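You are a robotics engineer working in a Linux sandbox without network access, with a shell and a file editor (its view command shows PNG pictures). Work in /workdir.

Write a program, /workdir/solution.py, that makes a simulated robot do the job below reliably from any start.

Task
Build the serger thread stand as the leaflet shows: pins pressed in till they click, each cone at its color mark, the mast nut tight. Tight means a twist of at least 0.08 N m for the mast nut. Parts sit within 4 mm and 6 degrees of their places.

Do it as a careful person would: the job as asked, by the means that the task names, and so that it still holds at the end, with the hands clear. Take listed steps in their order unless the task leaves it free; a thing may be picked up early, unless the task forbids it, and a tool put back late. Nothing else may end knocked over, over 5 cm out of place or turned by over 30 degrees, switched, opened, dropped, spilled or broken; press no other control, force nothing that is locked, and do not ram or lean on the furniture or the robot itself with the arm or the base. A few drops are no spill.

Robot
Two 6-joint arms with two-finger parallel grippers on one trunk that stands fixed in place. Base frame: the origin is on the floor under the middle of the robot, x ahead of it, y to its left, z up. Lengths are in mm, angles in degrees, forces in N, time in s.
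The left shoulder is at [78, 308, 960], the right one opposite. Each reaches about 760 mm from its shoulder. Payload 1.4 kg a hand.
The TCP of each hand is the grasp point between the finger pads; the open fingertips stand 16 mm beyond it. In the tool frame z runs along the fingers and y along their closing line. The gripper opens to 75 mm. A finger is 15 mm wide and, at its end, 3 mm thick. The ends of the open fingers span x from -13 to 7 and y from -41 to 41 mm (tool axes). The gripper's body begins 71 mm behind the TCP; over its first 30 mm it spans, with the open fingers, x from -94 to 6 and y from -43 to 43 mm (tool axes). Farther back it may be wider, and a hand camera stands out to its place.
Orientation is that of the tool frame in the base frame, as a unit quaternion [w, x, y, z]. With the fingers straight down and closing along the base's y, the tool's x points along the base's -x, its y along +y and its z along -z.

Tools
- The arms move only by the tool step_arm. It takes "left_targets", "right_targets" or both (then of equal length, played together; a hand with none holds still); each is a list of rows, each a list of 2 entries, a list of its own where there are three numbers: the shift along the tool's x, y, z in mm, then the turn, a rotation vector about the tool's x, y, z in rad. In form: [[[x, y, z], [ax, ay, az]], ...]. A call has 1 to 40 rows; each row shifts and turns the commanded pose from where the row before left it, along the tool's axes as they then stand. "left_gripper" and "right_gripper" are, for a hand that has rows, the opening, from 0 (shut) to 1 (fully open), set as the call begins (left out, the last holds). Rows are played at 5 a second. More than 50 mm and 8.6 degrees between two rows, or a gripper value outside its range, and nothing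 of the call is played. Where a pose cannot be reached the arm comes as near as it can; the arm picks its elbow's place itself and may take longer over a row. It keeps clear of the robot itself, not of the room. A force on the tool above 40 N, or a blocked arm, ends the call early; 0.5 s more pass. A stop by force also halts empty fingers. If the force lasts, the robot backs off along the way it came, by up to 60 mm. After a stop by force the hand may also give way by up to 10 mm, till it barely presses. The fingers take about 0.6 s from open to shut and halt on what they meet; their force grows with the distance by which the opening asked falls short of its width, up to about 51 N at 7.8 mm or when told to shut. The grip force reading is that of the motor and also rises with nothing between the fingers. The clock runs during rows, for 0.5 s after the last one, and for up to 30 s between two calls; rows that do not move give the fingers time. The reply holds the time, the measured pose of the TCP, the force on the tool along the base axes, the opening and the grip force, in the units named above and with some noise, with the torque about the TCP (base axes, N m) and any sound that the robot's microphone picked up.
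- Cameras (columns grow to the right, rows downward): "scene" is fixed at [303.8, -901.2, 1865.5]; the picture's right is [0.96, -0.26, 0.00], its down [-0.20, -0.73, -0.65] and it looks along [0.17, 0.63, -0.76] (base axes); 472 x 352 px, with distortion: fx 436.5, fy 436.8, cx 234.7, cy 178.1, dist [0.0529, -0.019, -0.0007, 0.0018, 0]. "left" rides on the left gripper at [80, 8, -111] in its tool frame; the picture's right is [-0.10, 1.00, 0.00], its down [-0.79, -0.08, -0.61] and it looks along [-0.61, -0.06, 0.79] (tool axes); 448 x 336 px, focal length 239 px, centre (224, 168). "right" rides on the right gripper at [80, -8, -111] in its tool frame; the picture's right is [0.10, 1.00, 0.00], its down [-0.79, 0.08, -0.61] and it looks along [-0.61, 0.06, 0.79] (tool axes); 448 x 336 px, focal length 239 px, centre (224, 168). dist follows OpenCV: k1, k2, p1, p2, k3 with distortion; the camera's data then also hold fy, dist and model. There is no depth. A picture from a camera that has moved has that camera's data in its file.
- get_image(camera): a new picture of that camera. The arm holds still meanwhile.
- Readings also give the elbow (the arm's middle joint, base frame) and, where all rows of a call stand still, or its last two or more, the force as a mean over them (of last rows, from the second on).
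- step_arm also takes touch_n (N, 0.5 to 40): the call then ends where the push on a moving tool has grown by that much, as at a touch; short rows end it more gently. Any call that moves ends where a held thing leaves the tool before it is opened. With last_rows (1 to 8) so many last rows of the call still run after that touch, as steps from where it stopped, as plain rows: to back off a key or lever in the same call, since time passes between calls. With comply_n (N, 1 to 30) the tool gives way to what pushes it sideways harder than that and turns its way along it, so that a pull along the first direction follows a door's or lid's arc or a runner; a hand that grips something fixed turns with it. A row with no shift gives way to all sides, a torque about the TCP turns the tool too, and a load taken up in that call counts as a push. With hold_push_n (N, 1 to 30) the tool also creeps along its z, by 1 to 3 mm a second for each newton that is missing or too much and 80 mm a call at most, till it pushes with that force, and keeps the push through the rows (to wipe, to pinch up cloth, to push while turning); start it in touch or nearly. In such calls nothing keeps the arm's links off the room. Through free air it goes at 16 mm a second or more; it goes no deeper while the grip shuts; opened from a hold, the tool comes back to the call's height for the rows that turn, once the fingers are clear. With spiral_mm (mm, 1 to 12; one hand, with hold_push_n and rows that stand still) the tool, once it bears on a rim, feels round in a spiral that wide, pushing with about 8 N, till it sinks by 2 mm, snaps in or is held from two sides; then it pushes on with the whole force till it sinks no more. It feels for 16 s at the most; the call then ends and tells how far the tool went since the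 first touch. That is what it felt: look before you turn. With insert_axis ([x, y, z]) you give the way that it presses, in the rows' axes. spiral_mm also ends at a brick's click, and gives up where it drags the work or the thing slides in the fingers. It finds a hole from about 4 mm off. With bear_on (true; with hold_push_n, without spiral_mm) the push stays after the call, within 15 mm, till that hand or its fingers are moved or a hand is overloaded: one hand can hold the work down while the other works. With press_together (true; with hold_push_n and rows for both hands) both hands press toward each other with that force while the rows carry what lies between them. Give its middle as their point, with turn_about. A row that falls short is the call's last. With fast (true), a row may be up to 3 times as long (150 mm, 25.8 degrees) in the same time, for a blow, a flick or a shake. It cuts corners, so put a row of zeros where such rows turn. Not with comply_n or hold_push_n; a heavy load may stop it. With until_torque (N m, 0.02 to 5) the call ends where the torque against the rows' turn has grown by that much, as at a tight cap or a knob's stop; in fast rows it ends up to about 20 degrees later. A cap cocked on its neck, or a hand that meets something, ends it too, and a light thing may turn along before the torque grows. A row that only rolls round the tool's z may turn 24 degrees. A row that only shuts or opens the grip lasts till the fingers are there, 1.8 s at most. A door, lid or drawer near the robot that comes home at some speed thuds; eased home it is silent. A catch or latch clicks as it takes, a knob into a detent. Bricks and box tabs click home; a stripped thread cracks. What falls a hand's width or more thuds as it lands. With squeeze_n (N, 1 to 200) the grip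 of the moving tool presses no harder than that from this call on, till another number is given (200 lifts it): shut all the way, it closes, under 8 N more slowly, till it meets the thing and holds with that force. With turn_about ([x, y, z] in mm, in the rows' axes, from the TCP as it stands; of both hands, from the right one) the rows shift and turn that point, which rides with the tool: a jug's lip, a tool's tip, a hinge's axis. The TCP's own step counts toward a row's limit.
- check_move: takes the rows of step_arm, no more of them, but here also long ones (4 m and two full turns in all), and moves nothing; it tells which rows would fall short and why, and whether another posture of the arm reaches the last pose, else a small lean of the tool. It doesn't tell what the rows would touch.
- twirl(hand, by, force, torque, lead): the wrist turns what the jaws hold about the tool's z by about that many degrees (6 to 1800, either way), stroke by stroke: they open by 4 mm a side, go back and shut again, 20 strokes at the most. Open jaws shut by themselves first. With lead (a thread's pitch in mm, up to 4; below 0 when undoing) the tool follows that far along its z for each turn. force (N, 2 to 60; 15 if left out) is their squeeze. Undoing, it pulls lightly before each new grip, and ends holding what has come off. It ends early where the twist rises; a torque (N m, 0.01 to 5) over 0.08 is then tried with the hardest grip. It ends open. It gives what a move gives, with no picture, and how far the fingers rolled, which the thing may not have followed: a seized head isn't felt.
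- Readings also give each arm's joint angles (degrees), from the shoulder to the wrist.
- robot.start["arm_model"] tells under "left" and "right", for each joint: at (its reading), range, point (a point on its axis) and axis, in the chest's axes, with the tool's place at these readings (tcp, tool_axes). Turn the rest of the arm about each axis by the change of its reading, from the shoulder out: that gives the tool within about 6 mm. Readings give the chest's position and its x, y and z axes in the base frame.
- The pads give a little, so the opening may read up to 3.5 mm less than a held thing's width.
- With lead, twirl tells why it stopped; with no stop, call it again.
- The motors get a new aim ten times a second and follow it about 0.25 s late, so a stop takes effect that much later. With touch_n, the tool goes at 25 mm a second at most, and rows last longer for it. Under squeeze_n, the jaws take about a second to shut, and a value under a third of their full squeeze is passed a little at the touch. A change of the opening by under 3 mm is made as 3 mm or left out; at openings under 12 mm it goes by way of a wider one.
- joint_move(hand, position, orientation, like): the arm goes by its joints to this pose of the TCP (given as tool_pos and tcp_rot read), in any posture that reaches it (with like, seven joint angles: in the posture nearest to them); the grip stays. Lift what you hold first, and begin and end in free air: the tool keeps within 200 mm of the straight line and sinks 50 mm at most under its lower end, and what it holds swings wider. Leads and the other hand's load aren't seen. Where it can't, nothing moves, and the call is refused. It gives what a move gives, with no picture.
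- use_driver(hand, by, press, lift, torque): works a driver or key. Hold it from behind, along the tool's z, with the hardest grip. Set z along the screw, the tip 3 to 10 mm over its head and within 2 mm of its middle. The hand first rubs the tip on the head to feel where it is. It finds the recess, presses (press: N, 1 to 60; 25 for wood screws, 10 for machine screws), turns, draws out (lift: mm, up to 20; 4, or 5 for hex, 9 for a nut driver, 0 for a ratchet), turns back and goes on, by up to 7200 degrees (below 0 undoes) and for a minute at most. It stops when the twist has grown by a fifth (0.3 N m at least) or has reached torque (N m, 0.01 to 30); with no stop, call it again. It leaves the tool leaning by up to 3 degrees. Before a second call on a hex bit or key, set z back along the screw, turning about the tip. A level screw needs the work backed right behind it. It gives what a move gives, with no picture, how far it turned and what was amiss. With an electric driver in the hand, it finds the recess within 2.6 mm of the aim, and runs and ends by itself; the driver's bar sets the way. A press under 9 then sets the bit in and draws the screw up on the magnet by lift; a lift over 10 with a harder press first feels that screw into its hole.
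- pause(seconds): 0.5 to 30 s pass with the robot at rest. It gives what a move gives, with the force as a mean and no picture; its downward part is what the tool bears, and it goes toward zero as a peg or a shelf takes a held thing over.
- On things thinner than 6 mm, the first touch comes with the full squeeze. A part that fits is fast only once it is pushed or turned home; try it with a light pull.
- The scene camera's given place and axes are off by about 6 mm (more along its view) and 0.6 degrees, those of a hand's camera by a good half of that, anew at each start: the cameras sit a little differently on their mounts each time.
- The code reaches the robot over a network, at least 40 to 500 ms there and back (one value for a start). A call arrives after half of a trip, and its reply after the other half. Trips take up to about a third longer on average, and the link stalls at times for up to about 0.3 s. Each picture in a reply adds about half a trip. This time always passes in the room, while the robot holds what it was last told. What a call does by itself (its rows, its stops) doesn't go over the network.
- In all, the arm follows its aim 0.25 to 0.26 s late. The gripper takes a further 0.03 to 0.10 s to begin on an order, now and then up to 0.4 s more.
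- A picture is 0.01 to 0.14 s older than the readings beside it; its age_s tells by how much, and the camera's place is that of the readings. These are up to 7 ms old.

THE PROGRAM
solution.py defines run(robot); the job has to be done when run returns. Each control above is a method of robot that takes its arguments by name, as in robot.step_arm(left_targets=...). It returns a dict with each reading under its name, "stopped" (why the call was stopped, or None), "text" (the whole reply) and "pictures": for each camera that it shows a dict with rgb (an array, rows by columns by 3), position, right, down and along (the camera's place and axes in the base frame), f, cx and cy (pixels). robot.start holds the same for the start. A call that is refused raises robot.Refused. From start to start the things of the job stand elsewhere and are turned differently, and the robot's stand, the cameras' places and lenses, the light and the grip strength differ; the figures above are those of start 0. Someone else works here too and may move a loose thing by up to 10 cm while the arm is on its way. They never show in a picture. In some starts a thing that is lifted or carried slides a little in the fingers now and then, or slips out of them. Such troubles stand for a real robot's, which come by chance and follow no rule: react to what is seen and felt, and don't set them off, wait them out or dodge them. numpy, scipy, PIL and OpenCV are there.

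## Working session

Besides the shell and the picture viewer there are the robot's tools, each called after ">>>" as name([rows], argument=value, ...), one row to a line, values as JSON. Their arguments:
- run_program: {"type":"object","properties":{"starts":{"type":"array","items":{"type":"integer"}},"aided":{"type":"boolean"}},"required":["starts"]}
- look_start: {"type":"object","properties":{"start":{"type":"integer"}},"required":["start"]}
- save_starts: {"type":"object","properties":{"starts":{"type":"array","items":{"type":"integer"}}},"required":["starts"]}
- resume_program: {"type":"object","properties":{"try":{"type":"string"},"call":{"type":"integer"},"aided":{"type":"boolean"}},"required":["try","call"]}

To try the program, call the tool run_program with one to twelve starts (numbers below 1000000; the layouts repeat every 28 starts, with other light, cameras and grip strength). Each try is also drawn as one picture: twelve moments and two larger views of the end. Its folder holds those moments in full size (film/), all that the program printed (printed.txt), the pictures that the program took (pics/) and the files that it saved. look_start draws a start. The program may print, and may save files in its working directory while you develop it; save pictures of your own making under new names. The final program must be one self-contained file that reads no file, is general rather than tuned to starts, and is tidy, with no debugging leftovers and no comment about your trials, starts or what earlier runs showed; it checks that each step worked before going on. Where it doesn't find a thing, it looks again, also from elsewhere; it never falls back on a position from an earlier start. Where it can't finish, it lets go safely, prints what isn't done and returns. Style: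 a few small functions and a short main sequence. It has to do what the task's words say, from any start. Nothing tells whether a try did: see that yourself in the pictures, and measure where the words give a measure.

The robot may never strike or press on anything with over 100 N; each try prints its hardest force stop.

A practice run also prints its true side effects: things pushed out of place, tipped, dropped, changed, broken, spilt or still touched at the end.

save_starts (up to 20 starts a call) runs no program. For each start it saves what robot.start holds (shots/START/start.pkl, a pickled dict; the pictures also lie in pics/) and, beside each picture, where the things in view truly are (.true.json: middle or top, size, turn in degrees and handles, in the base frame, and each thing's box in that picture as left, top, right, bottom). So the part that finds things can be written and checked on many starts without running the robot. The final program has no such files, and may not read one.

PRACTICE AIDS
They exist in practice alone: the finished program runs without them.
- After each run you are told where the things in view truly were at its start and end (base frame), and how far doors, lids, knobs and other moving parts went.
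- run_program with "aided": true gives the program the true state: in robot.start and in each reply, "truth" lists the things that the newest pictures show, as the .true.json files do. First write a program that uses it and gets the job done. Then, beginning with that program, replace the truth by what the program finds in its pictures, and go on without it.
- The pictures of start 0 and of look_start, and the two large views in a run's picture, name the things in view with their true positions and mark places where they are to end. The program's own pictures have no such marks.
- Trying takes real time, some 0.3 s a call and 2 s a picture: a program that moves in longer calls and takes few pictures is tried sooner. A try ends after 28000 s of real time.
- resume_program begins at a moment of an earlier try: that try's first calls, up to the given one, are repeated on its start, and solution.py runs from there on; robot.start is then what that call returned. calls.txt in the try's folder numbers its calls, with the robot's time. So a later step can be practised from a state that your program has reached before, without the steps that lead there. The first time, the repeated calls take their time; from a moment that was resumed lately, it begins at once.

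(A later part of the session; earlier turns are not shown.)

```bash
cd /workdir && cat src/a_geo.py src/b_shapes.py src/c_map.py
```

```text
"""Builds the serger thread stand with two arms, guided by the hand cameras."""
import contextlib
import functools
import itertools
from collections import namedtuple

import cv2
import numpy as np
from scipy.spatial import ConvexHull
from scipy.spatial.transform import Rotation

inv, norm = np.linalg.inv, np.linalg.norm


# ---------------------------------------------------------------- poses (4 x 4, mm)

def shift(x=0., y=0., z=0.):
    T = np.tile(np.eye(4), np.broadcast(x, y, z).shape + (1, 1))
    T[..., 0, 3], T[..., 1, 3], T[..., 2, 3] = x, y, z
    return T


def turn(axis, degrees):
    i, j = {'x': (1, 2), 'y': (2, 0), 'z': (0, 1)}[axis]
    a = np.radians(degrees)
    T = shift(0 * a)
    T[..., i, i] = T[..., j, j] = np.cos(a)
    T[..., j, i], T[..., i, j] = np.sin(a), -np.sin(a)
    return T


def twist(v):
    """The pose for a shift and a rotation vector."""
    T = shift(*v[:3])
    T[:3, :3] = Rotation.from_rotvec(v[3:]).as_matrix()
    return T


def untwist(T):
    return np.r_[T[:3, 3], Rotation.from_matrix(T[:3, :3]).as_rotvec()]


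def apply(T, points):
    return np.asarray(points, float) @ np.swapaxes(T[..., :3, :3], -1, -2) + T[..., None, :3, 3]


def unit(v):
    return v / (norm(v, axis=-1, keepdims=True) + 1e-12)


def grid(*axes):
    return np.array(list(itertools.product(*axes)), float)


# ---------------------------------------------------------------- arm kinematics

LIMITS = np.array([[-140, -88, -76, -88, -88, -118], [140, 118, 88, 88, 88, 118]])
DOWN = turn('y', 180)


def links(root, q):
    """Frames of the six joints and of the tool, for joint angles q (..., 6)."""
    steps = [('z', shift()), ('y', shift(20)), ('y', shift(z=264)), ('y', shift(245, 0, 60)),
             ('z', shift(74)), ('z', turn('y', 90))]
    frames = [root]
    for k, (axis, offset) in enumerate(steps):
        frames.append(frames[-1] @ offset @ turn(axis, q[..., k]))
    return frames[1:] + [frames[-1] @ shift(44, 0, 166.3)]


def joint_axes(frames):
    """The places and directions of the joints' axes, each (..., 6, 3)."""
    return (np.stack([f[..., :3, 3] for f in frames[:6]], -2),
            np.stack([f[..., :3, k] for f, k in zip(frames, (2, 1, 1, 1, 2, 2))], -2))


def solve(root, T):
    """Joint angles for tool poses T, and how many degrees they have left to their limits."""
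    T = inv(root) @ T @ shift(-44, 0, -166.3)
    swing = np.degrees(np.arctan2(T[..., 1, 3], T[..., 0, 3]))
    T = turn('z', -swing) @ T
    pitch, side = np.arctan2(-T[..., 2, 2], T[..., 0, 2]), np.arcsin(T[..., 1, 2].clip(-1, 1))
    x, z = T[..., 0, 3] - 20 - 74 * np.cos(pitch), T[..., 2, 3] + 74 * np.sin(pitch)
    fore, span = np.hypot(245, 60), np.hypot(x, z)
    bend = np.arccos(((span ** 2 - 264 ** 2 - fore ** 2) / (2 * 264 * fore)).clip(-1, 1))
    upper = np.degrees(np.arctan2(x, z) - np.arctan2(fore * np.sin(bend), 264 + fore * np.cos(bend)))
    elbow = np.degrees(bend - np.arctan2(245, 60))
    pitch, side = np.degrees(pitch), np.degrees(side)
    rest = turn('y', -90) @ turn('z', -side) @ turn('y', -pitch) @ T
    roll = np.degrees(np.arctan2(rest[..., 1, 0], rest[..., 0, 0]))
    q = np.stack([swing, upper, elbow, pitch - upper - elbow, side, roll], -1)
    room = np.minimum(q - LIMITS[0], LIMITS[1] - q)
    room[..., 2] = np.minimum(LIMITS[1, 2] - elbow, (264 + fore - span) / 2)
    return q, room.min(-1)


# ---------------------------------------------------------------- shapes

class Solid:
    """A convex body: its face planes, and samples along its edges (place, step, two normals)."""

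    def __init__(self, corners, step=3.):
        corners = np.asarray(corners, float)
        hull = ConvexHull(corners)
        self.corners = corners[hull.vertices]
        self.planes = hull.equations[np.unique(hull.equations.round(4), axis=0, return_index=True)[1]]
        edges = []
        for i, k in itertools.product(range(len(hull.neighbors)), range(3)):
            j = hull.neighbors[i, k]
            normals = hull.equations[[i, j], :3]
            if j > i and normals[0] @ normals[1] < .99999:
                a, b = corners[np.delete(hull.simplices[i], k)]
                n = round(norm(b - a) / step + .4)
                edges += [np.r_[a + (b - a) * (t + .5) / n, (b - a) / n, normals.ravel()] for t in range(n)]
        self.edges = np.array(edges)

    def distance(self, points):
        return (points @ self.planes[:, :3].T + self.planes[:, 3]).max(-1)

    def hides(self, eye, points, margin):
        a = self.planes[:, :3] @ eye + self.planes[:, 3] - margin
        b = points @ self.planes[:, :3].T + self.planes[:, 3] - margin
        t = a / (a - b + 1e-12)
        enter, leave = np.where(a > 0, np.where(b > 0, 2, t), 0).max(1), np.where((a <= 0) & (b > 0), t, 1).min(1)
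        return (enter < leave) & (a.max() > 0)


class Shape:
    """Solids that move as one."""
    pose = shift()

    def __init__(self, solids):
        self.solids = solids
        if solids:
            self.edges = np.vstack([s.edges for s in solids])
            corners = np.vstack([s.corners for s in solids])
            self.low, self.high = corners.min(0), corners.max(0)
            self.middle = (self.low + self.high) / 2

    def gaps(self, balls):
        """The least distance from each set of balls (..., n, 4) to this shape; 35 at most."""
        flat = balls.reshape(-1, 4)
        gaps, points = np.full(len(flat), 35.), apply(inv(self.pose), flat[:, :3])
        near = np.flatnonzero(np.maximum(self.low - points, points - self.high).max(1) < flat[:, 3] + 35)
        for solid in self.solids if len(near) else ():
            gaps[near] = np.minimum(gaps[near], solid.distance(points[near]) - flat[near, 3])
        return gaps.reshape(balls.shape[:-1]).min(-1)

    def balls(self):
        points = np.vstack([self.edges[::len(self.edges) // 70, :3], self.middle])
        return np.c_[points, np.zeros(len(points))]


def box(xs, ys, zs, step=3.):
    return Solid(grid(xs, ys, zs), step)


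def square(width, z0, z1, x=0., y=0.):
    return box((x - width / 2, x + width / 2), (y - width / 2, y + width / 2), (z0, z1), 2.)


def lathe(*profile, x=0., y=0., sides=24):
    a = np.arange(sides) * 2 * np.pi / sides
    return Solid([(x + r * np.cos(t), y + r * np.sin(t), z) for r, z in profile for t in a])


def bore(radius, z, x=0., y=0.):
    return lathe((radius, z - .1), (radius, z + .1), x=x, y=y, sides=16)


def fingers(opening):
    """The two fingers in the tool frame."""
    cuts = [(14.2, -6.3, 0, 2.7, 2.7), (-12, -28.7, .7, 7.5, 4), (-50.5, -63, 3.3, 23.4, 12), (-63, -63, 3.3, 23.4, 12)]
    return [Solid([(x, side * (opening / 2 + y), z) for z, rear, inner, front_y, rear_y in piece
                   for x, y in ((6, inner), (6, front_y), (rear, inner), (rear, rear_y))], 1.5)
            for side in (1, -1) for piece in (cuts[:2], cuts[1:])]


def hand(opening):
    return fingers(opening) + [box((-94, 9), (-62, 62), (-100, -58), 50), box((-100, -12), (-32, 32), (-205, -100), 50),
                               box((-12, 106), (-24, 24), (-145, -130), 50), box((70, 106), (-28, 28), (-140, -102), 50)]


def hand_balls(opening, side):
    """Balls (x, y, z, radius) that fill the hand, in the tool frame."""
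    balls = []
    for z in (13, 6, -2, -12, -24, -37, -50):
        rear, thick = np.interp(z, (-50, 14), (-63, -6)), np.interp(z, (-50, -12, 14), (20, 7, 2.8))
        for x in np.linspace(6 - thick / 2, rear + thick / 3, int(3 - z / 14)):
            balls += [(x, s * (opening / 2 + thick / 2), z, thick / 2 + .5) for s in (1, -1)]
    width = max(opening / 2 + 10, 30)
    balls += [(x, y, -74, 17) for x in (-5, -30, -55, -80) for y in np.linspace(-width, width, 4)]
    balls += [(-85, y, -107, 20) for y in (-15, 15)] + [(-44, 0, z, 36) for z in (-110, -140, -170)]
    return np.array(balls + [(86, 8 * side, -117, 31), (55, 5 * side, -125, 14), (25, 0, -125, 14), (0, 0, -125, 14)])


def carried(T, balls):
    return np.concatenate([apply(T, balls[:, :3]), np.broadcast_to(balls[:, 3:], T.shape[:-2] + (len(balls), 1))], -1)


def clearance(balls, shapes):
    return np.min([shape.gaps(balls) for shape in shapes], axis=0)


# The kit. The board's frame has its origin on the middle of the mat; a part's lies on the middle of its foot.
HEIGHT, MAT, TABLE, DECK, ROW = 751, (175, 420), -11, 21.7, 45
HOLES, THREADS = (-56, 56, -138, 138), ('red', 'green', 'blue', 'yellow')
RACK = [(-70, 227 + 46 * k) for k in range(4)]
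BLOCKS = {'mast': (-65, -240), 'extension': (-65, -300)}
SHAPES = {
    'mat': [box((-175, 173.7), (-420, 419), (-.1, 0), 8.)],
    'racks': [box((-86, -54), (211, 381), (0, 14))] + [square(29.2, 0, 17.6, *xy) for xy in BLOCKS.values()],
    'socket': [square(21.8, DECK, 43.6, ROW), square(11.85, 43.5, 43.7, ROW)],
    'base': [box((-5, 95), (-180, 180), (3, DECK))] + [bore(3.9, DECK, ROW, y) for y in HOLES]
    + [box((-5.1, 10), (y - 15.8, y + 15.8), (12.1, DECK + .1)) for y in HOLES],
    'pin': [lathe((3.7, 0), (3.7, 12), sides=16), lathe((5.73, 12), (5.73, 89.8), (3.9, 92), sides=16)],
    'holder': [lathe((29.2, 0), (29.2, 3.9)), lathe((20.4, 3.9), (17, 34)), bore(5.6, 34)],
    'cone': [lathe((26.1, 0), (26.1, 9.9)), lathe((27.5, 9.9), (19.9, 96.6)), lathe((12.9, 96.6), (12.3, 105)),
             bore(9.2, 105)],
    'mast': [square(11.7, 0, 22), square(18.6, 22, 110), square(11.9, 109.9, 110.1)],
    'extension': [square(11.8, 0, 86.8), square(19.4, 86.8, 89.8), square(9.9, 89.8, 100.9),
                  lathe((3, 100.9), (3, 111.8), sides=12)],
    'bar': [box((-10.1, 10.1), (-152, 152), (0, 12)), square(10.1, -.1, 12.1)]
    + [bore(6.7, z, 0, y) for y in HOLES for z in (0, 12)],
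    'nut': [lathe((13, 0), (13.2, 13.8), (11.5, 15.8)), bore(3.3, 0)],
}


# ---------------------------------------------------------------- where things are: one Kalman filter

FOCAL, CENTRE = 239.1, np.array([223.5, 167.5])
COLOURS = {  # lowest and highest log(red / green), log(blue / green) and log(green)
    'pink': ((.1, -.1, 3.9), (.38, .16, 6)), 'wood': ((0, -.6, 4.3), (.35, -.16, 6)),
    'white': ((-.1, -.15, 4.7), (.1, .1, 6)), 'dark': ((-.15, -.25, 0), (.15, .18, 4.85)),
    'red': ((.55, -.2, 0), (9, .3, 6)), 'green': ((-9, -9, 0), (-.15, -.12, 6)),
    'blue': ((-9, .22, 0), (0, 9, 6)), 'yellow': ((-.1, -9, 4), (.35, -.6, 6)),
    'grey': ((-.12, -.2, 3.8), (.12, .15, 5.2)), None: ((9, 9, 9), (9, 9, 9))}
PAINT = {'mat': 'pink', 'base': 'white', 'holder': 'white', 'bar': 'white', 'nut': 'dark', 'pin': 'dark',
         'extension': 'dark', 'socket': 'dark', 'mast': 'grey'}


def adjoint(T):
    A = np.kron(np.eye(2), T[:3, :3])
    A[:3, 3:] = np.cross(T[:3, 3], T[:3, :3].T).T
    return A


def spread(mm, degrees):
    """A pose's covariance from standard deviations along and about its axes."""
    return np.diag(np.r_[np.ones(3) * mm, np.radians(np.ones(3) * degrees)] ** 2)


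def pixels(points):
    return points[..., :2] / np.maximum(points[..., 2:], 1) * FOCAL + CENTRE


def sample(maps, layers, uv):
    u, v = np.moveaxis((uv + .5).astype(int).clip(0, (447, 335)), -1, 0)
    return maps[layers, v, u]


class Body(Shape):
    """Something with an estimated pose in its parent's frame (the board's, if it has none)."""

    def __init__(self, world, kind, local, doubt, parent=None):
        super().__init__(SHAPES.get(kind, []))
        self.world, self.kind, self.local, self.parent = world, kind, local, parent
        self.slot = world.enrol(self, doubt)
        self.known, self.steady, self.done, self.colour = True, False, False, PAINT.get(kind)
        self.seen, self.match, self.misses = 0, 0, []

    @property
    def pose(self):
        return self.local if self.parent is None else self.parent.pose @ self.local

    @property
    def layer(self):
        return list(COLOURS).index(self.colour)

    def put(self, pose, doubt, parent=None):
        self.parent, self.known = parent, True
        self.local = pose if parent is None else inv(parent.pose) @ pose
        cov = self.world.cov
        cov[self.slot], cov[:, self.slot] = 0, 0
        cov[self.slot, self.slot] = doubt

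    def loosen(self, doubt):
        self.world.cov[self.slot, self.slot] += doubt

    def frozen(self):
        copy = Shape(self.solids)
        copy.kind, copy.pose = self.kind, self.pose
        return copy

    def nudge(self, step):
        self.local = self.local @ twist(step)

    def effect(self):
        return np.eye(6)

    def sensitivity(self):
        """How the filter's variables move this body, as a twist in the board's frame."""
        G = np.zeros((6, len(self.world.cov))) if self.parent is None else self.parent.sensitivity()
        G[:, self.slot] += adjoint(self.pose) @ self.effect()
        return G


class Shot:
    """A hand camera's picture with its edges and colours. The grey gripper at its foot sets the white balance."""

    def __init__(self, rgb):
        self.rgb, self.pose = rgb, None
        smooth = cv2.GaussianBlur(rgb.astype(np.float32), (0, 0), .7)
        self.gx, self.gy = cv2.Sobel(smooth, -1, 1, 0, scale=1 / 8), cv2.Sobel(smooth, -1, 0, 1, scale=1 / 8)
        self.ridges = np.array([self.ridge(np.cos(a), np.sin(a)) for a in np.arange(8) * np.pi / 8])
        red, green, blue = np.moveaxis(np.log(smooth + 8), 2, 0)
        tones = np.dstack([red - green, blue - green, green])
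        tones[..., :2] -= .7 * np.median(tones[-40:, 150:300, :2], axis=(0, 1))
        self.colours = np.array([cv2.inRange(tones, *bounds) > 0 for bounds in COLOURS.values()], np.int8)

    def ridge(self, c, s):
        g = norm(self.gx * c + self.gy * s, axis=2) - norm(self.gy * c - self.gx * s, axis=2)
        return cv2.GaussianBlur(cv2.dilate(((g - 2) / 14).clip(0, 1).astype(np.float32), np.ones((2, 2))), (0, 0), 1)

    def support(self, uv, normals, layers, reach):
        """How strongly the picture shows edges near these pixels, with the colours of these layers on their inner side."""
        way = np.round(np.arctan2(normals[:, 1], normals[:, 0]) * 8 / np.pi).astype(int) % 8
        step = normals * (2 + reach * (np.arange(len(way)) % 3))[:, None]
        contrast = sample(self.colours, layers, uv - step) - sample(self.colours, layers, uv + step)
        return sample(self.ridges, way, uv) + min(.3 + .1 * reach, 1) * contrast

    def offsets(self, uv, normals, reach):
        """The distance along each normal to the likeliest edge, and that edge's weight."""
        steps = np.arange(-reach - .5, reach + .6, .5)
        at = (uv[:, None] + steps[:, None] * normals[:, None]).astype(np.float32)
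        gx, gy = (cv2.remap(g, at, None, cv2.INTER_LINEAR) for g in (self.gx, self.gy))
        c, s = normals.T[:, :, None, None]
        across, along = norm(gx * c + gy * s, axis=2), norm(gy * c - gx * s, axis=2)
        mid = across[:, 1:-1]
        peaks = (mid >= across[:, :-2]) & (mid > across[:, 2:]) & (mid > 1.5 * along[:, 1:-1]) & (mid > 3.5)
        score = peaks * np.sqrt(mid) * np.exp(-.5 * (steps[1:-1] / (.6 * reach)) ** 2)
        i, j = np.arange(len(uv)), score.argmax(1)
        before, top, after = across[i, j], across[i, j + 1], across[i, j + 2]
        return (steps[j + 1] + .25 * (before - after) / np.minimum(before - 2 * top + after, -1e-6),
                (score[i, j] > 0) * np.minimum(top / 14, 1))


def outline(body, T):
    """A body's edge samples that show from a camera (T: body to camera): points, image normals, weights."""
    eye, edges = inv(T)[:3, 3], body.edges
    rays = unit(eye - edges[:, :3])
    a, b = (rays * edges[:, 6:9]).sum(1), (rays * edges[:, 9:]).sum(1)
    crease = ((edges[:, 6:9] * edges[:, 9:]).sum(1) < .85) & (body.kind != 'fingers')
    seen = apply(T, edges[:, :3])
    edges = edges[((a * b < 0) | crease & (a > 0)) & (seen[:, 2] > 25) & (abs(pixels(seen) - CENTRE) < CENTRE - 4).all(1)]
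    for solid in body.solids:
        edges = edges[~solid.hides(eye, edges[:, :3], -.25)]
    uv, along, inward = (pixels(apply(T, edges[:, :3] + d)) for d in (0, edges[:, 3:6], .01 * (body.middle - edges[:, :3])))
    normals = unit((along - uv)[:, ::-1] * (1, -1))
    normals[(normals * (inward - uv)).sum(1) > 0] *= -1
    return edges[:, :3], normals, np.minimum(norm(along - uv, axis=1) / 2.5, 1)


def jacobian(T, points, normals):
    """How a twist of a body moves its points along their image normals."""
    seen = apply(T, points)
    z = seen[:, 2:]
    g = FOCAL / z * np.c_[normals, -(normals * seen[:, :2]).sum(1, keepdims=True) / z] @ T[:3, :3]
    return np.c_[g, np.cross(points, g)]


def covered(eye, points, bodies):
    """Which points these bodies hide from the eye."""
    hidden = np.zeros(len(points), bool)
    for body in bodies:
        if body.kind not in ('mat', 'ground', 'leaflet') and len(points):
            back = inv(body.pose)
            origin, ends = apply(back, [eye])[0], apply(back, points)
            with np.errstate(all='ignore'):
                a, b = (body.low - 4 - origin) / (ends - origin), (body.high + 4 - origin) / (ends - origin)
            near = np.flatnonzero(np.minimum(a, b).max(1).clip(0) < np.maximum(a, b).min(1).clip(None, 1))
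            for solid in body.solids if len(near) else ():
                hidden[near] |= solid.hides(origin, ends[near], 2 if body.kind == 'hand' else -.25)
    return hidden


class World:
    """All bodies and the joint covariance of their poses."""

    def __init__(self):
        self.bodies, self.cov, self.random = [], np.zeros((0, 0)), np.random.default_rng(0)

    def enrol(self, body, doubt):
        n = len(self.cov)
        self.bodies.append(body)
        self.cov = np.pad(self.cov, (0, len(doubt)))
        self.cov[n:, n:] = doubt
        return slice(n, len(self.cov))

    def nudge(self, step):
        for body in self.bodies:
            if step[body.slot].any():
                body.nudge(step[body.slot])

    def present(self):
        return [b for b in self.bodies if b.known and b.solids]

    def visible(self, camera, body, others=None):
        """The samples of a body's outline that no other body hides from a camera at this pose."""
        points, normals, weights = outline(body, inv(camera) @ body.pose)
        if body.kind == 'fingers':
            keep = (points[:, 2] > -58) & (points[:, 0] > -42)
        else:
            keep = ~covered(camera[:3, 3], apply(body.pose, points), [b for b in others or self.present() if b is not body])
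        return points[keep], normals[keep], weights[keep], np.full(keep.sum(), body.layer)

    def climb(self, doubt, sights, count=1500):
        """The twist that fits outlines best to pictures, by ever closer draws from this doubt, and its score.
        Each sight is a shot, the pose for its camera and the samples that show in it."""
        root, best, size = np.linalg.cholesky(doubt), np.zeros((1, 6)), 1.3
        blur = max(norm(jacobian(*sight[1:4]) @ root, axis=1).mean() for sight in sights)
        while True:
            draws = np.vstack([best, best[self.random.integers(len(best), size=count)] + size * self.random.normal(size=(count, 6))])
            twists, score = draws @ root.T, 0
            for shot, T, *samples in sights:
                some = self.random.permutation(len(samples[0]))[:200 // len(sights) + 20]
                points, normals, weights, layers = (a[some] for a in samples)
                moved = points + twists[:, None, :3] + np.cross(twists[:, None, 3:], points)
                support = shot.support(pixels(apply(T, moved)), normals, layers, .4 * size * blur)
                score += support @ weights / weights.sum() * samples[2].sum() / sum(s[4].sum() for s in sights)
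            order = np.argsort(.004 * (draws ** 2).sum(1) - score)[:12]
            best, size = draws[order], size * .55
            if size * blur < .3:
                return root @ best[0], score[order[0]]

    def seek(self, shot, camera, bodies):
        """The step of the filter's variables that brings these bodies, as one, near their edges in the picture."""
        first, samples = bodies[0], [self.visible(camera.pose, b) for b in bodies]
        points = np.vstack([apply(inv(first.pose) @ b.pose, s[0]) for b, s in zip(bodies, samples)])
        normals, weights, layers = (np.concatenate([s[k] for s in samples]) for k in (1, 2, 3))
        if weights.sum() < 8:
            return np.zeros(len(self.cov))
        G = adjoint(inv(first.pose)) @ (first.sensitivity() - camera.sensitivity())
        doubt = G @ self.cov @ G.T + spread(.05, .01)
        best = self.climb(doubt, [(shot, inv(camera.pose) @ first.pose, points, normals, weights, layers)])[0]
        return self.cov @ G.T @ np.linalg.solve(doubt, best)

    def fit(self, shot, camera, bodies, total, reaches):
        """Draws the bodies' outlines onto the picture's edges; total is the step from the prior so far.
        Each outline as a whole may be a little off, or swollen by blur."""
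        size, slack = len(self.cov), np.diag([.15] * 3 + [.0004] * 3 + [.8]) ** 2
        for reach in reaches:
            rows, eye = [], camera.sensitivity()
            for body in bodies:
                points, normals, weights, _ = self.visible(camera.pose, body)
                body.seen, body.match = weights.sum(), 0
                if body.seen > 4:
                    T = inv(camera.pose) @ body.pose
                    G = np.vstack([adjoint(inv(body.pose)) @ (body.sensitivity() - eye), np.zeros(size)])
                    J = np.c_[jacobian(T, points, normals), np.ones(len(points))]
                    rows.append((body, G, J, weights, *shot.offsets(pixels(apply(T, points)), normals, reach)))
            step, H = np.zeros(size), np.zeros((size, size))
            for _ in range(3):
                H, g = np.zeros((size, size)), np.zeros(size)
                for body, G, J, weights, offsets, strength in rows:
                    miss = offsets - J @ (G @ step)
                    JW = J.T * (2 * weights * strength / (1 + (miss / (.3 * reach)) ** 2) ** 2)
                    damp = G.T @ inv(np.eye(7) + JW @ J @ slack)
                    H, g = H + damp @ JW @ J @ G, g + damp @ JW @ offsets
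                    body.match = weights @ ((abs(miss) < .9) & (strength > 0)) / weights.sum()
                step = np.linalg.solve(np.eye(size) + self.cov @ H, self.cov @ g - total)
            self.nudge(step)
            total += step
        return H

    def update(self, shot, camera, anchors, loose, proof=-10, doubt=0):
        """Takes in a picture: first the camera by the bodies that stay put, then the loose ones.
        Returns whether enough of their edges fit to make the proof; if not, nothing changes."""
        saved = [(thing, dict(vars(thing))) for thing in (self, *self.bodies)]
        self.cov = prior = self.cov + doubt
        total = self.seek(shot, camera, anchors)
        self.nudge(total)
        H = self.fit(shot, camera, anchors, total, (4, 3, 2))
        self.cov = np.linalg.solve(np.eye(len(H)) + prior @ H, prior)
        for body in loose:
            step = self.seek(shot, camera, [body])
            self.nudge(step)
            total += step
        self.cov = prior
        H = self.fit(shot, camera, anchors + loose, total, (3, 2, 2, 1.5))
        if sum(b.seen * (b.match - .45) for b in anchors) < proof:
            for thing, state in saved:
                vars(thing).update(state)
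            return False
        self.cov = np.linalg.solve(np.eye(len(H)) + prior @ H, prior)
        self.cov = (self.cov + self.cov.T) / 2
        shot.pose, shot.hands = camera.pose, [arm.frozen() for arm in self.arms]
        return True
```

```bash
cd /workdir && cat src/d_arm.py src/e_plan.py
```

```text
# ---------------------------------------------------------------- arms

LAG = np.array([.17, .4, .35, .3, .22, .18])  # degrees by which friction holds each joint back
GIVE = np.degrees(1 / np.array([80, 80, 80, 10, 10, 10])) + .07  # degrees by which a joint yields to 1 N m
ERRORS = np.r_[[3] * 3, [.03] * 3, [1] * 5, [.15] * 5, .15, .08, .06, .08, .1, .1, .1]  # the sizes in error_model
FOREARM = np.array([(0, 0, 0, 42.), (40, 0, 0, 40), (-60, 0, 0, 36), (-120, 0, 0, 36)])


class Trouble(Exception):
    """A step did not work."""


def between(a, b, mm=40., degrees=7.):
    """Poses along the straight way from a to b, without a."""
    v = untwist(inv(a) @ b)
    n = int(max(norm(v[:3]) / mm, np.degrees(norm(v[3:])) / degrees)) + 1
    return [a @ twist(v * k / n) for k in range(1, n + 1)]


def as_rows(poses):
    steps = [untwist(inv(a) @ b) for a, b in zip(poses, poses[1:])]
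    return [[step[:3].tolist(), step[3:].tolist()] for step in steps]


class Arm(Body):
    """An arm and its tool. The filter learns how the true tool differs from the readings."""

    def __init__(self, world, robot, trunk, name):
        self.robot, self.name, self.side = robot, name, 1 if name == 'left' else -1
        self.root = shift(60, 300 * self.side, 960)
        super().__init__(world, 'hand', shift(), np.diag(ERRORS ** 2), trunk)
        self.error, self.located = 0 * ERRORS, False
        self.q, self.way, self.load, self.span, self.opening = None, np.zeros(6), None, 0, None
        along, right = unit(np.array([-80, -8. * self.side, 104])), unit(np.array([-8. * self.side, 80, 0]))
        mount = shift(80, 8 * self.side, -111)
        mount[:3, :3] = np.c_[right, np.cross(along, right), along]
        self.camera = Body(world, 'camera', mount, adjoint(inv(mount)) @ spread((3.5, 2.5, 4), .06)
                           @ adjoint(inv(mount)).T + spread(0, .2), self)
        self.read(robot.start)
        self.aim, self.last, self.trim, self.lead = None, self.q, np.zeros(6), np.zeros(6)

    def read(self, reply):
        w, x, y, z = reply[self.name + '_tcp_rot']
        self.reading = twist(np.r_[reply[self.name + '_tool_pos'], Rotation.from_quat([x, y, z, w]).as_rotvec()])
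        self.force, self.joints = np.array(reply[self.name + '_contact_force']), reply[self.name + '_joint angles']
        self.torque, q = reply[self.name + '_wrist_torque'], solve(self.root, self.reading)[0]
        if self.q is not None:
            self.way = (self.way + (q - self.q) / .2).clip(-1, 1)
            keep, cov = np.ones(len(self.world.cov)), self.world.cov
            last = np.arange(self.slot.stop - 6, self.slot.stop)
            keep[last] = np.exp(-norm(q - self.q) / 3)
            cov *= np.outer(keep, keep)
            cov[last, last] += (1 - keep[last] ** 2) * ERRORS[-6:] ** 2
            self.error *= keep[self.slot]
        self.q, self.features = q, self.error_model(q, self.way)
        self.nudge(0)
        opening = reply[self.name + '_opening']
        if self.opening is None or abs(opening - self.opening) > .5:
            self.opening = opening
            Shape.__init__(self, hand(opening))

    def error_model(self, q, way):
        """The tool's twist for each error: its seat, joint offsets, sag, the first joint's play, jitter."""
        *frames, tool = links(self.root, q)
        places, axes = joint_axes(frames)
        J = np.radians(np.c_[np.cross(axes, tool[:3, 3] - places) @ tool[:3, :3], axes @ tool[:3, :3]].T)
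        masses = [((places[1] + places[2]) / 2, 1, 1), ((places[2] + places[3]) / 2, 1, 2), (places[3], .4, 2),
                  (places[4], .4, 3), ((places[5] + tool[:3, 3]) / 2, .7, 5)]
        loads = [sum(m * np.cross(c - places[i], (0, 0, -.0098)) @ axes[i] for c, m, j in masses if j >= i) for i in range(6)]
        return np.c_[np.eye(6), J[:, :5], (J * loads)[:, :5], J[:, 0] * way[0], J]

    def levers(self, q, point):
        """The joint torques (N m) with which the arm pushes a point of the board down with 1 N."""
        places, axes = joint_axes(links(self.parent.pose @ self.root, q))
        return (axes * np.cross(point - places, (0, 0, -.001))).sum(-1)

    def effect(self):
        return self.features

    def nudge(self, step):
        self.error = self.error + step
        self.local = self.reading @ twist(self.features @ self.error)

    def rough(self, T):
        """Joint angles and their room for tool poses on the board, with the error as it is now."""
        return solve(self.root, inv(self.parent.pose) @ T @ inv(self.local) @ self.reading)

    def angles(self, T, way=np.zeros(6)):
        """The joint readings at which the true tool is at T."""
        q = self.rough(T)[0]
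        return solve(self.root, inv(self.parent.pose) @ T @ inv(twist(self.error_model(q, way) @ self.error)))[0]

    def call(self, tool, **arguments):
        try:
            reply = getattr(self.robot, tool)(**arguments)
        except self.robot.Refused as refusal:
            self.aim = None
            raise Trouble('the %s arm refused: %s' % (self.name, refusal))
        for arm in self.world.arms:
            arm.read(reply)
        return reply

    def step(self, rows, **options):
        """Plays rows. After a stop, or a row that falls short, the commanded pose is no longer known."""
        reply = self.call('step_arm', **{self.name + '_targets': rows}, **options)
        if reply['stopped'] or self.has_dropped():
            self.aim = None
            raise Trouble('the %s arm was stopped: %s' % (self.name, reply['stopped'] or 'its hand is empty'))
        if 'short' in reply['text'] or 'commanded pose' in reply['text']:
            self.aim = None
        return reply['text']

    def has_dropped(self):
        return self.load and self.opening < self.span / 2

    def sync(self):
        """Makes the commanded pose known."""
        if self.aim is None:
            aim = self.reading
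            x, y, z, w = Rotation.from_matrix(aim[:3, :3]).as_quat()
            self.call('joint_move', hand=self.name, position=aim[:3, 3].tolist(), orientation=[w, x, y, z], like=self.joints)
            self.aim = aim

    def play(self, qs, **options):
        """Commands these joint angles one after the other; returns the replies' text."""
        self.sync()
        poses = [self.aim]
        for q in qs:
            poses += between(poses[-1], links(self.root, q)[-1])
        rows, self.aim = as_rows(poses), poses[-1]
        return ' '.join(self.step(rows[k:k + 40], **options) for k in range(0, len(rows), 40))

    def follow(self, poses, force=0., point=(0, 0, 0), **options):
        """Takes the tool through these poses, pushing a point down with this force and easing off at the end. The
        joints are soft and stick, so each is led by its friction and by what it will yield."""
        qs, commands = [self.angles(T, self.lead) for T in poses], []
        qs += qs[-1:] * (4 if force else 0)
        for q, push in zip(qs, np.interp(range(len(qs)), (-1, 3, len(qs) - 5, len(qs) - 2), (0, force, force, 0))):
            self.lead, self.last = (self.lead + (q - self.last) / .15).clip(-1, 1), q
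            commands.append(q + self.trim + LAG * self.lead + GIVE * push * self.levers(q, np.array(point)))
        return self.play(commands, **options)

    def line(self, T, mm=12.):
        self.last = self.q
        self.follow(between(self.pose, T, mm))

    def settle(self, T, within=1.):
        for _ in range(3):
            if norm((T - self.pose)[:3, 3]) < within:
                break
            self.sync()
            miss = self.angles(T, self.way) - self.q
            way = np.where(abs(miss) > .06, np.sign(miss), self.way)
            self.play([solve(self.root, self.aim)[0] + miss + .7 * LAG * (way - self.way)])

    def approach(self, T, point, within=.9):
        """Brings a point of the tool down to its place. Each joint comes from the same side every time, so that its
        friction repeats and the error that is left can be trimmed away."""
        down = self.angles(T) - self.angles(shift(z=7) @ T)
        self.lead = np.where(down > -.1, 1., -1.)
        self.last, run = self.angles(T, self.lead), self.lead * np.maximum(abs(down), .5)
        for _ in range(3):
            self.play(self.last + self.trim + np.outer((-1, -1, 1, 1, 1), self.lead * LAG) - np.outer((1, 1, .6, .25, 0), run))
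            self.trim = self.trim + .55 * (self.last - self.q)
            if norm((apply(T, [point]) - apply(self.pose, [point]))[0] * (1, 1, .3)) < within:
                break

    def grip(self, opening, squeeze=200):
        self.step(as_rows([shift()] * 4), squeeze_n=squeeze, **{self.name + '_gripper': min(float(opening) / 75, 1)})

    def outline(self, q, opening):
        """Balls around the hand, the forearm and the load for joint angles q (..., 6), and the tool's poses."""
        frames = links(self.parent.pose @ self.root, q)
        tool = frames[6] @ inv(self.reading) @ self.local
        return np.concatenate([carried(tool, hand_balls(opening, self.side)), carried(frames[3], FOREARM)], -2), tool

    def obstacles(self, *ignored):
        return [b for b in self.world.present() if b is not self and b.parent is not self and b not in ignored]

    def free(self, a, b, margin):
        """Whether the joints can go straight from a to b, no nearer to anything than the margin or than the ends are."""
        balls, tool = self.outline(np.linspace(a, b, int(abs(b - a).max() / 2.5) + 2), self.opening)
        if self.load:
            balls = np.concatenate([balls, carried(tool @ self.load.local, self.load.balls())], -2)
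        way = np.r_[0, norm(np.diff(tool[:, :3, 3], axis=0), axis=1).cumsum()]
        for body in self.obstacles():
            gaps = body.gaps(balls)
            if (gaps < np.minimum(margin, np.minimum(gaps[0] + .15 * way, gaps[-1] + .15 * (way[-1] - way)) - .5)).any():
                return False
        return True

    def routes(self, goal, margin=30):
        """Lists of joint angles that lead to the goal without touching anything."""
        if self.free(self.q, goal, margin):
            yield [self.q, goal]
        random, ends = self.world.random, links(self.root, np.array([self.q, goal]))[-1]
        for attempt in range(300):
            size = 30 + attempt
            lifted = shift(*(random.normal(size=(3, 2)) * size * .4 + [[-.3 * size], [0], [size]])) @ ends
            vias = (solve(self.root, lifted)[0] + random.normal(size=(2, 6)) * size * .08).clip(LIMITS[0] + 6, LIMITS[1] - 6)
            vias[:, 2] = vias[:, 2].clip(-55, 80)
            for stops in [self.q, vias.mean(0), goal], [self.q, *vias, goal]:
                if all(self.free(a, b, margin * (1 - attempt / 500)) for a, b in zip(stops, stops[1:])):
                    yield stops

    def travel(self, T):
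        """Goes to a pose, resting at each corner, by a route that the robot itself finds in reach."""
        self.sync()
        for stops in itertools.islice(self.routes(self.angles(T)), 6):
            legs = [np.linspace(a, b, int(abs(b - a).max() / 4.5) + 2) for a, b in zip(stops, stops[1:])]
            qs = np.vstack([leg[np.r_[1:len(leg), -1, -1]] for leg in legs])[:-2]
            qs[-1] += LAG * (stops[-1] - stops[-2]).clip(-1, 1)
            samples = links(self.root, qs[::-1 - len(qs) // 40][::-1])[-1]
            if 'short' not in self.robot.check_move(**{self.name + '_targets': as_rows([self.aim, *samples])})['text']:
                return self.play(qs)
        raise Trouble('no free way for the %s arm' % self.name)

    def park(self):
        T = self.parent.pose @ shift(290, 450 * self.side, 1000) @ turn('y', -15) @ DOWN
        if norm((T - self.pose)[:3, 3]) > 30:
            self.travel(T)

    def snap(self):
        return Shot(self.robot.get_image(camera=self.name)['pictures'][self.name]['rgb'])

    def take_in(self, shot, loose=()):
        """Fits a picture to the map. The first time, or if it does not fit, the arm's error is sought afresh."""
        world, loose = self.world, list(loose)
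        anchors = [b for b in world.fixed + world.parts if b.known and b not in loose]
        doubt = np.zeros_like(world.cov)
        doubt[self.slot, self.slot] = np.diag(ERRORS ** 2) * self.located
        tries = [(-10, 0)] * self.located + [(60, doubt)] * 2
        self.located |= any(world.update(shot, self.camera, anchors, loose, *terms) for terms in tries)

    @property
    def other(self):
        return self.world.arms[self.side > 0]


# ---------------------------------------------------------------- grasps and plans

# For each kind: the turn about its axis that leaves it the same, and where to grip it (place, width, cost).
GRIPS = {
    'pin': (15, [(shift(z=74), 11.4, 0), (shift(z=50), 11.4, .1), (shift(z=26), 11.4, .15)]),
    'holder': (15, [(shift(z=20), 39, 0)]),
    'cone': (15, [(shift(z=72), 46, 0), (shift(z=38), 52, .1), (shift(z=16), 55, .2), (shift(z=7), 55, .25)]),
    'mast': (90, [(shift(z=z), 18.6, cost) for z, cost in ((97, .03), (80, 0), (45, .1))]),
    'extension': (90, [(shift(z=82), 19.4, 0), (shift(z=40), 11.8, .1), (shift(z=15), 11.8, .15)]),
    'bar': (180, [(shift(0, y, 6) @ way, width, abs(y) / 600 + (width < 20) / 8) for y in (-97, -32, 32, 97)
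                  for way, width in ((turn('z', 90), 20.2), (turn('x', 90), 12), (turn('x', -90), 12))]),
    'nut': (15, [(shift(z=10), 27, 0)]),
}
SPARE = 22  # by how much the fingers open wider than a part
Grasp = namedtuple('Grasp', 'arm tool width')
Plan = namedtuple('Plan', 'score first second meeting')


def spins(kind):
    return turn('z', np.arange(0, 360, GRIPS[kind][0]))


@functools.lru_cache(None)
def grasps(kind):
    """All tool poses in a part's frame (spin, variant), and each variant's width and cost."""
    table, part = [], Shape(SHAPES[kind])
    for (place, width, cost), back in itertools.product(GRIPS[kind][1], (0, 6, 11)):
        tools = place @ turn('y', np.arange(0, 360, 6)) @ shift(z=-back)
        gaps = part.gaps(carried(tools, np.vstack([hand_balls(width + 2, 0), (70, 0, -98, 40)])))
        table += [(tool, width, cost + back / 80) for tool in tools[gaps > 0]]
    tools, widths, costs = map(np.array, zip(*table))
    return spins(kind)[:, None] @ tools, widths, costs


def rate(arm, tools, widths, rise, part, force=0):
    """How well an arm can work at these tool poses, come to them, rise and press: up to 1; below 0 it can't."""
    q, room = arm.rough(np.array([tools, tools @ shift(z=-45), shift(z=rise) @ tools]))
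    room, score = room.min(0), np.full(tools.shape[:-2], -1.)
    obstacles = [b for b in arm.obstacles(part, arm.other) if b.kind != 'leaflet']
    for width in np.unique(widths):
        some = (room > 2) & (widths == width)
        if some.any():
            gap = clearance(arm.outline(q[:, some], min(width + SPARE, 75))[0], obstacles).min(0)
            score[some] = np.where(gap > 1, np.minimum(room[some] / 12, 1) * np.minimum(.5 + gap / 14, 1), -1)
    across = (-arm.side * apply(inv(arm.parent.pose), tools[..., None, :3, 3])[..., 0, 1]).clip(0)
    ease = 1 - .0015 * abs(q[0, ..., 4:]).sum(-1) - across / 2000 - .15 * (1 + tools[..., 2, 2])
    if force:
        ease *= np.minimum(strength(arm, q[0], tools[..., None, :3, 3]) / force, 1) ** 2
    return np.where(score > 0, score * ease, -1)


def strength(arm, q, point):
    """The downward force that the wrist can keep up without being taken for blocked."""
    torques = arm.levers(q, point)
    spare = np.where(torques > 0, LIMITS[1] - q, q - LIMITS[0]) / GIVE
    return (np.minimum(spare, 3.7) / (abs(torques) + 1e-6))[..., 3:].min(-1)


def ratings(part, pose, rise, force=0):
    """For both arms: the score of every grasp of the part at this pose. Those like one that has failed count less."""
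    tools, widths, costs = grasps(part.kind)
    tools, merit = pose @ tools, 1 - costs
    for miss in part.misses:
        merit = merit * np.where((abs(tools - miss) < (.35, .35, .35, 35)).all((-1, -2)), .6, 1)
    return [rate(arm, tools, widths, rise, part, force) * merit for arm in part.world.arms]


def plan_direct(part, here, there):
    tools, widths, _ = grasps(part.kind)
    for arm, a, b in zip(part.world.arms, here, there):
        scores = a.clip(0) * b.max(0).clip(0)
        spin, k = np.unravel_index(scores.argmax(), scores.shape)
        yield Plan(np.sqrt(scores.max()), Grasp(arm, tools[spin, k], widths[k]), None, None)


def meeting(first, second, part):
    """A pose in the air at which both hands reach their grasps of the part, and how well they do."""
    world = part.world
    poses = shift(*world.random.uniform((280, -100, 930), (480, 100, 1100), (1200, 3)).T)
    poses[:, :3, :3] = Rotation.from_quat(world.random.normal(size=(1200, 4))).as_matrix()
    poses = world.trunk.pose @ poses @ shift(*-part.middle)
    reached = [g.arm.rough(np.array([poses @ g.tool, poses @ g.tool @ shift(z=-60)])) for g in (first, second)]
    score = np.min([room.min(0) for _, room in reached], axis=0).clip(None, 25) / 25 - poses[:, 2, 3] / 2000
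    for k in np.argsort(-score)[:8]:
        balls = np.vstack([g.arm.outline(q[0, k], 75)[0] for g, (q, _) in zip((first, second), reached)])
        if clearance(np.vstack([balls, carried(poses[k], part.balls())]), first.arm.obstacles(part, second.arm)) > 19:
            return score[k], poses[k]
    return -1, None


def plan_handover(part, here, there):
    tools, widths, _ = grasps(part.kind)
    random, wide = part.world.random, min(widths.max() + SPARE, 75)
    swept = Shape(hand(widths.min()) + fingers(wide))
    for giver, a, b in zip(part.world.arms, here, there[::-1]):
        if min(a.max(), b.max()) <= 0:
            continue
        i, j = (random.choice(np.flatnonzero(s.max(0) > 0), 2500) for s in (a, b))
        firsts, seconds = tools[a.argmax(0)[i], i], tools[random.integers(len(tools), size=2500), j]
        apart = shift(z=np.array([[0], [0], [45]])) @ inv(firsts) @ seconds @ shift(z=np.array([[0], [-45], [0]]))
        gap = swept.gaps(carried(apart, np.vstack([hand_balls(w, -giver.side) for w in (widths.min(), wide)]))).min(0)
        scores = np.sqrt(a.max(0)[i] * b.max(0)[j]) * np.minimum(.3 + gap / 15, 1) * (gap > 1)
        for k in np.argsort(-scores)[:30]:
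            if scores[k] > 0:
                first, second = Grasp(giver, firsts[k], widths[i[k]]), Grasp(giver.other, seconds[k], widths[j[k]])
                ease, pose = meeting(first, second, part)
                yield Plan(.7 * scores[k] * min(ease + .3, 1), first, second, pose)


def plan(part, here, there, enough=.45):
    """The best way to take a part from one place to another, with one hand or from hand to hand."""
    best = max(plan_direct(part, here, there), key=lambda p: p.score)
    if best.score < enough:
        best = max([best, *plan_handover(part, here, there)], key=lambda p: p.score)
    return best


def rests(part, lying=False):
    """Free places on the mat, between the arms, where a part can be put down."""
    world, lying = part.world, lying or part.kind in ('pin', 'mast', 'extension')
    middle = world.trunk.pose[:2, 3] + (400, 0)
    others = [b for b in world.present() if b is not part and b.kind not in ('mat', 'ground', 'hand')]
    spots = grid(np.arange(-140, 141, 10), np.arange(-380, 381, 20))
    poses = shift(*spots.T) @ turn('z', 90 * (lying and part.kind != 'bar')) @ postures(part.kind)[lying][0][0]
    gaps = clearance(carried(poses, part.balls() + (0, 0, 0, 20)), others)
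    costs = np.where(gaps > -5, norm(spots - middle, axis=1) - 5 * gaps, np.inf)
    for _ in range(6):
        k = costs.argmin()
        if costs[k] < np.inf:
            yield poses[k]
        costs[norm(spots - spots[k], axis=1) < 70] = np.inf


def plan_relay(part, here, there):
    """The best place to put a part down on its way, and the plan to get it there."""
    options = [(0, None, None)]
    for rest in rests(part):
        middle = ratings(part, rest, 30)
        second = plan(part, middle, there)
        if second.score > options[-1][0]:
            first = plan(part, here, middle)
            options = sorted(options + [(min(first.score, second.score), first, rest)], key=lambda o: o[0])
        if options[-1][0] > .5:
            break
    return options[-1]
```

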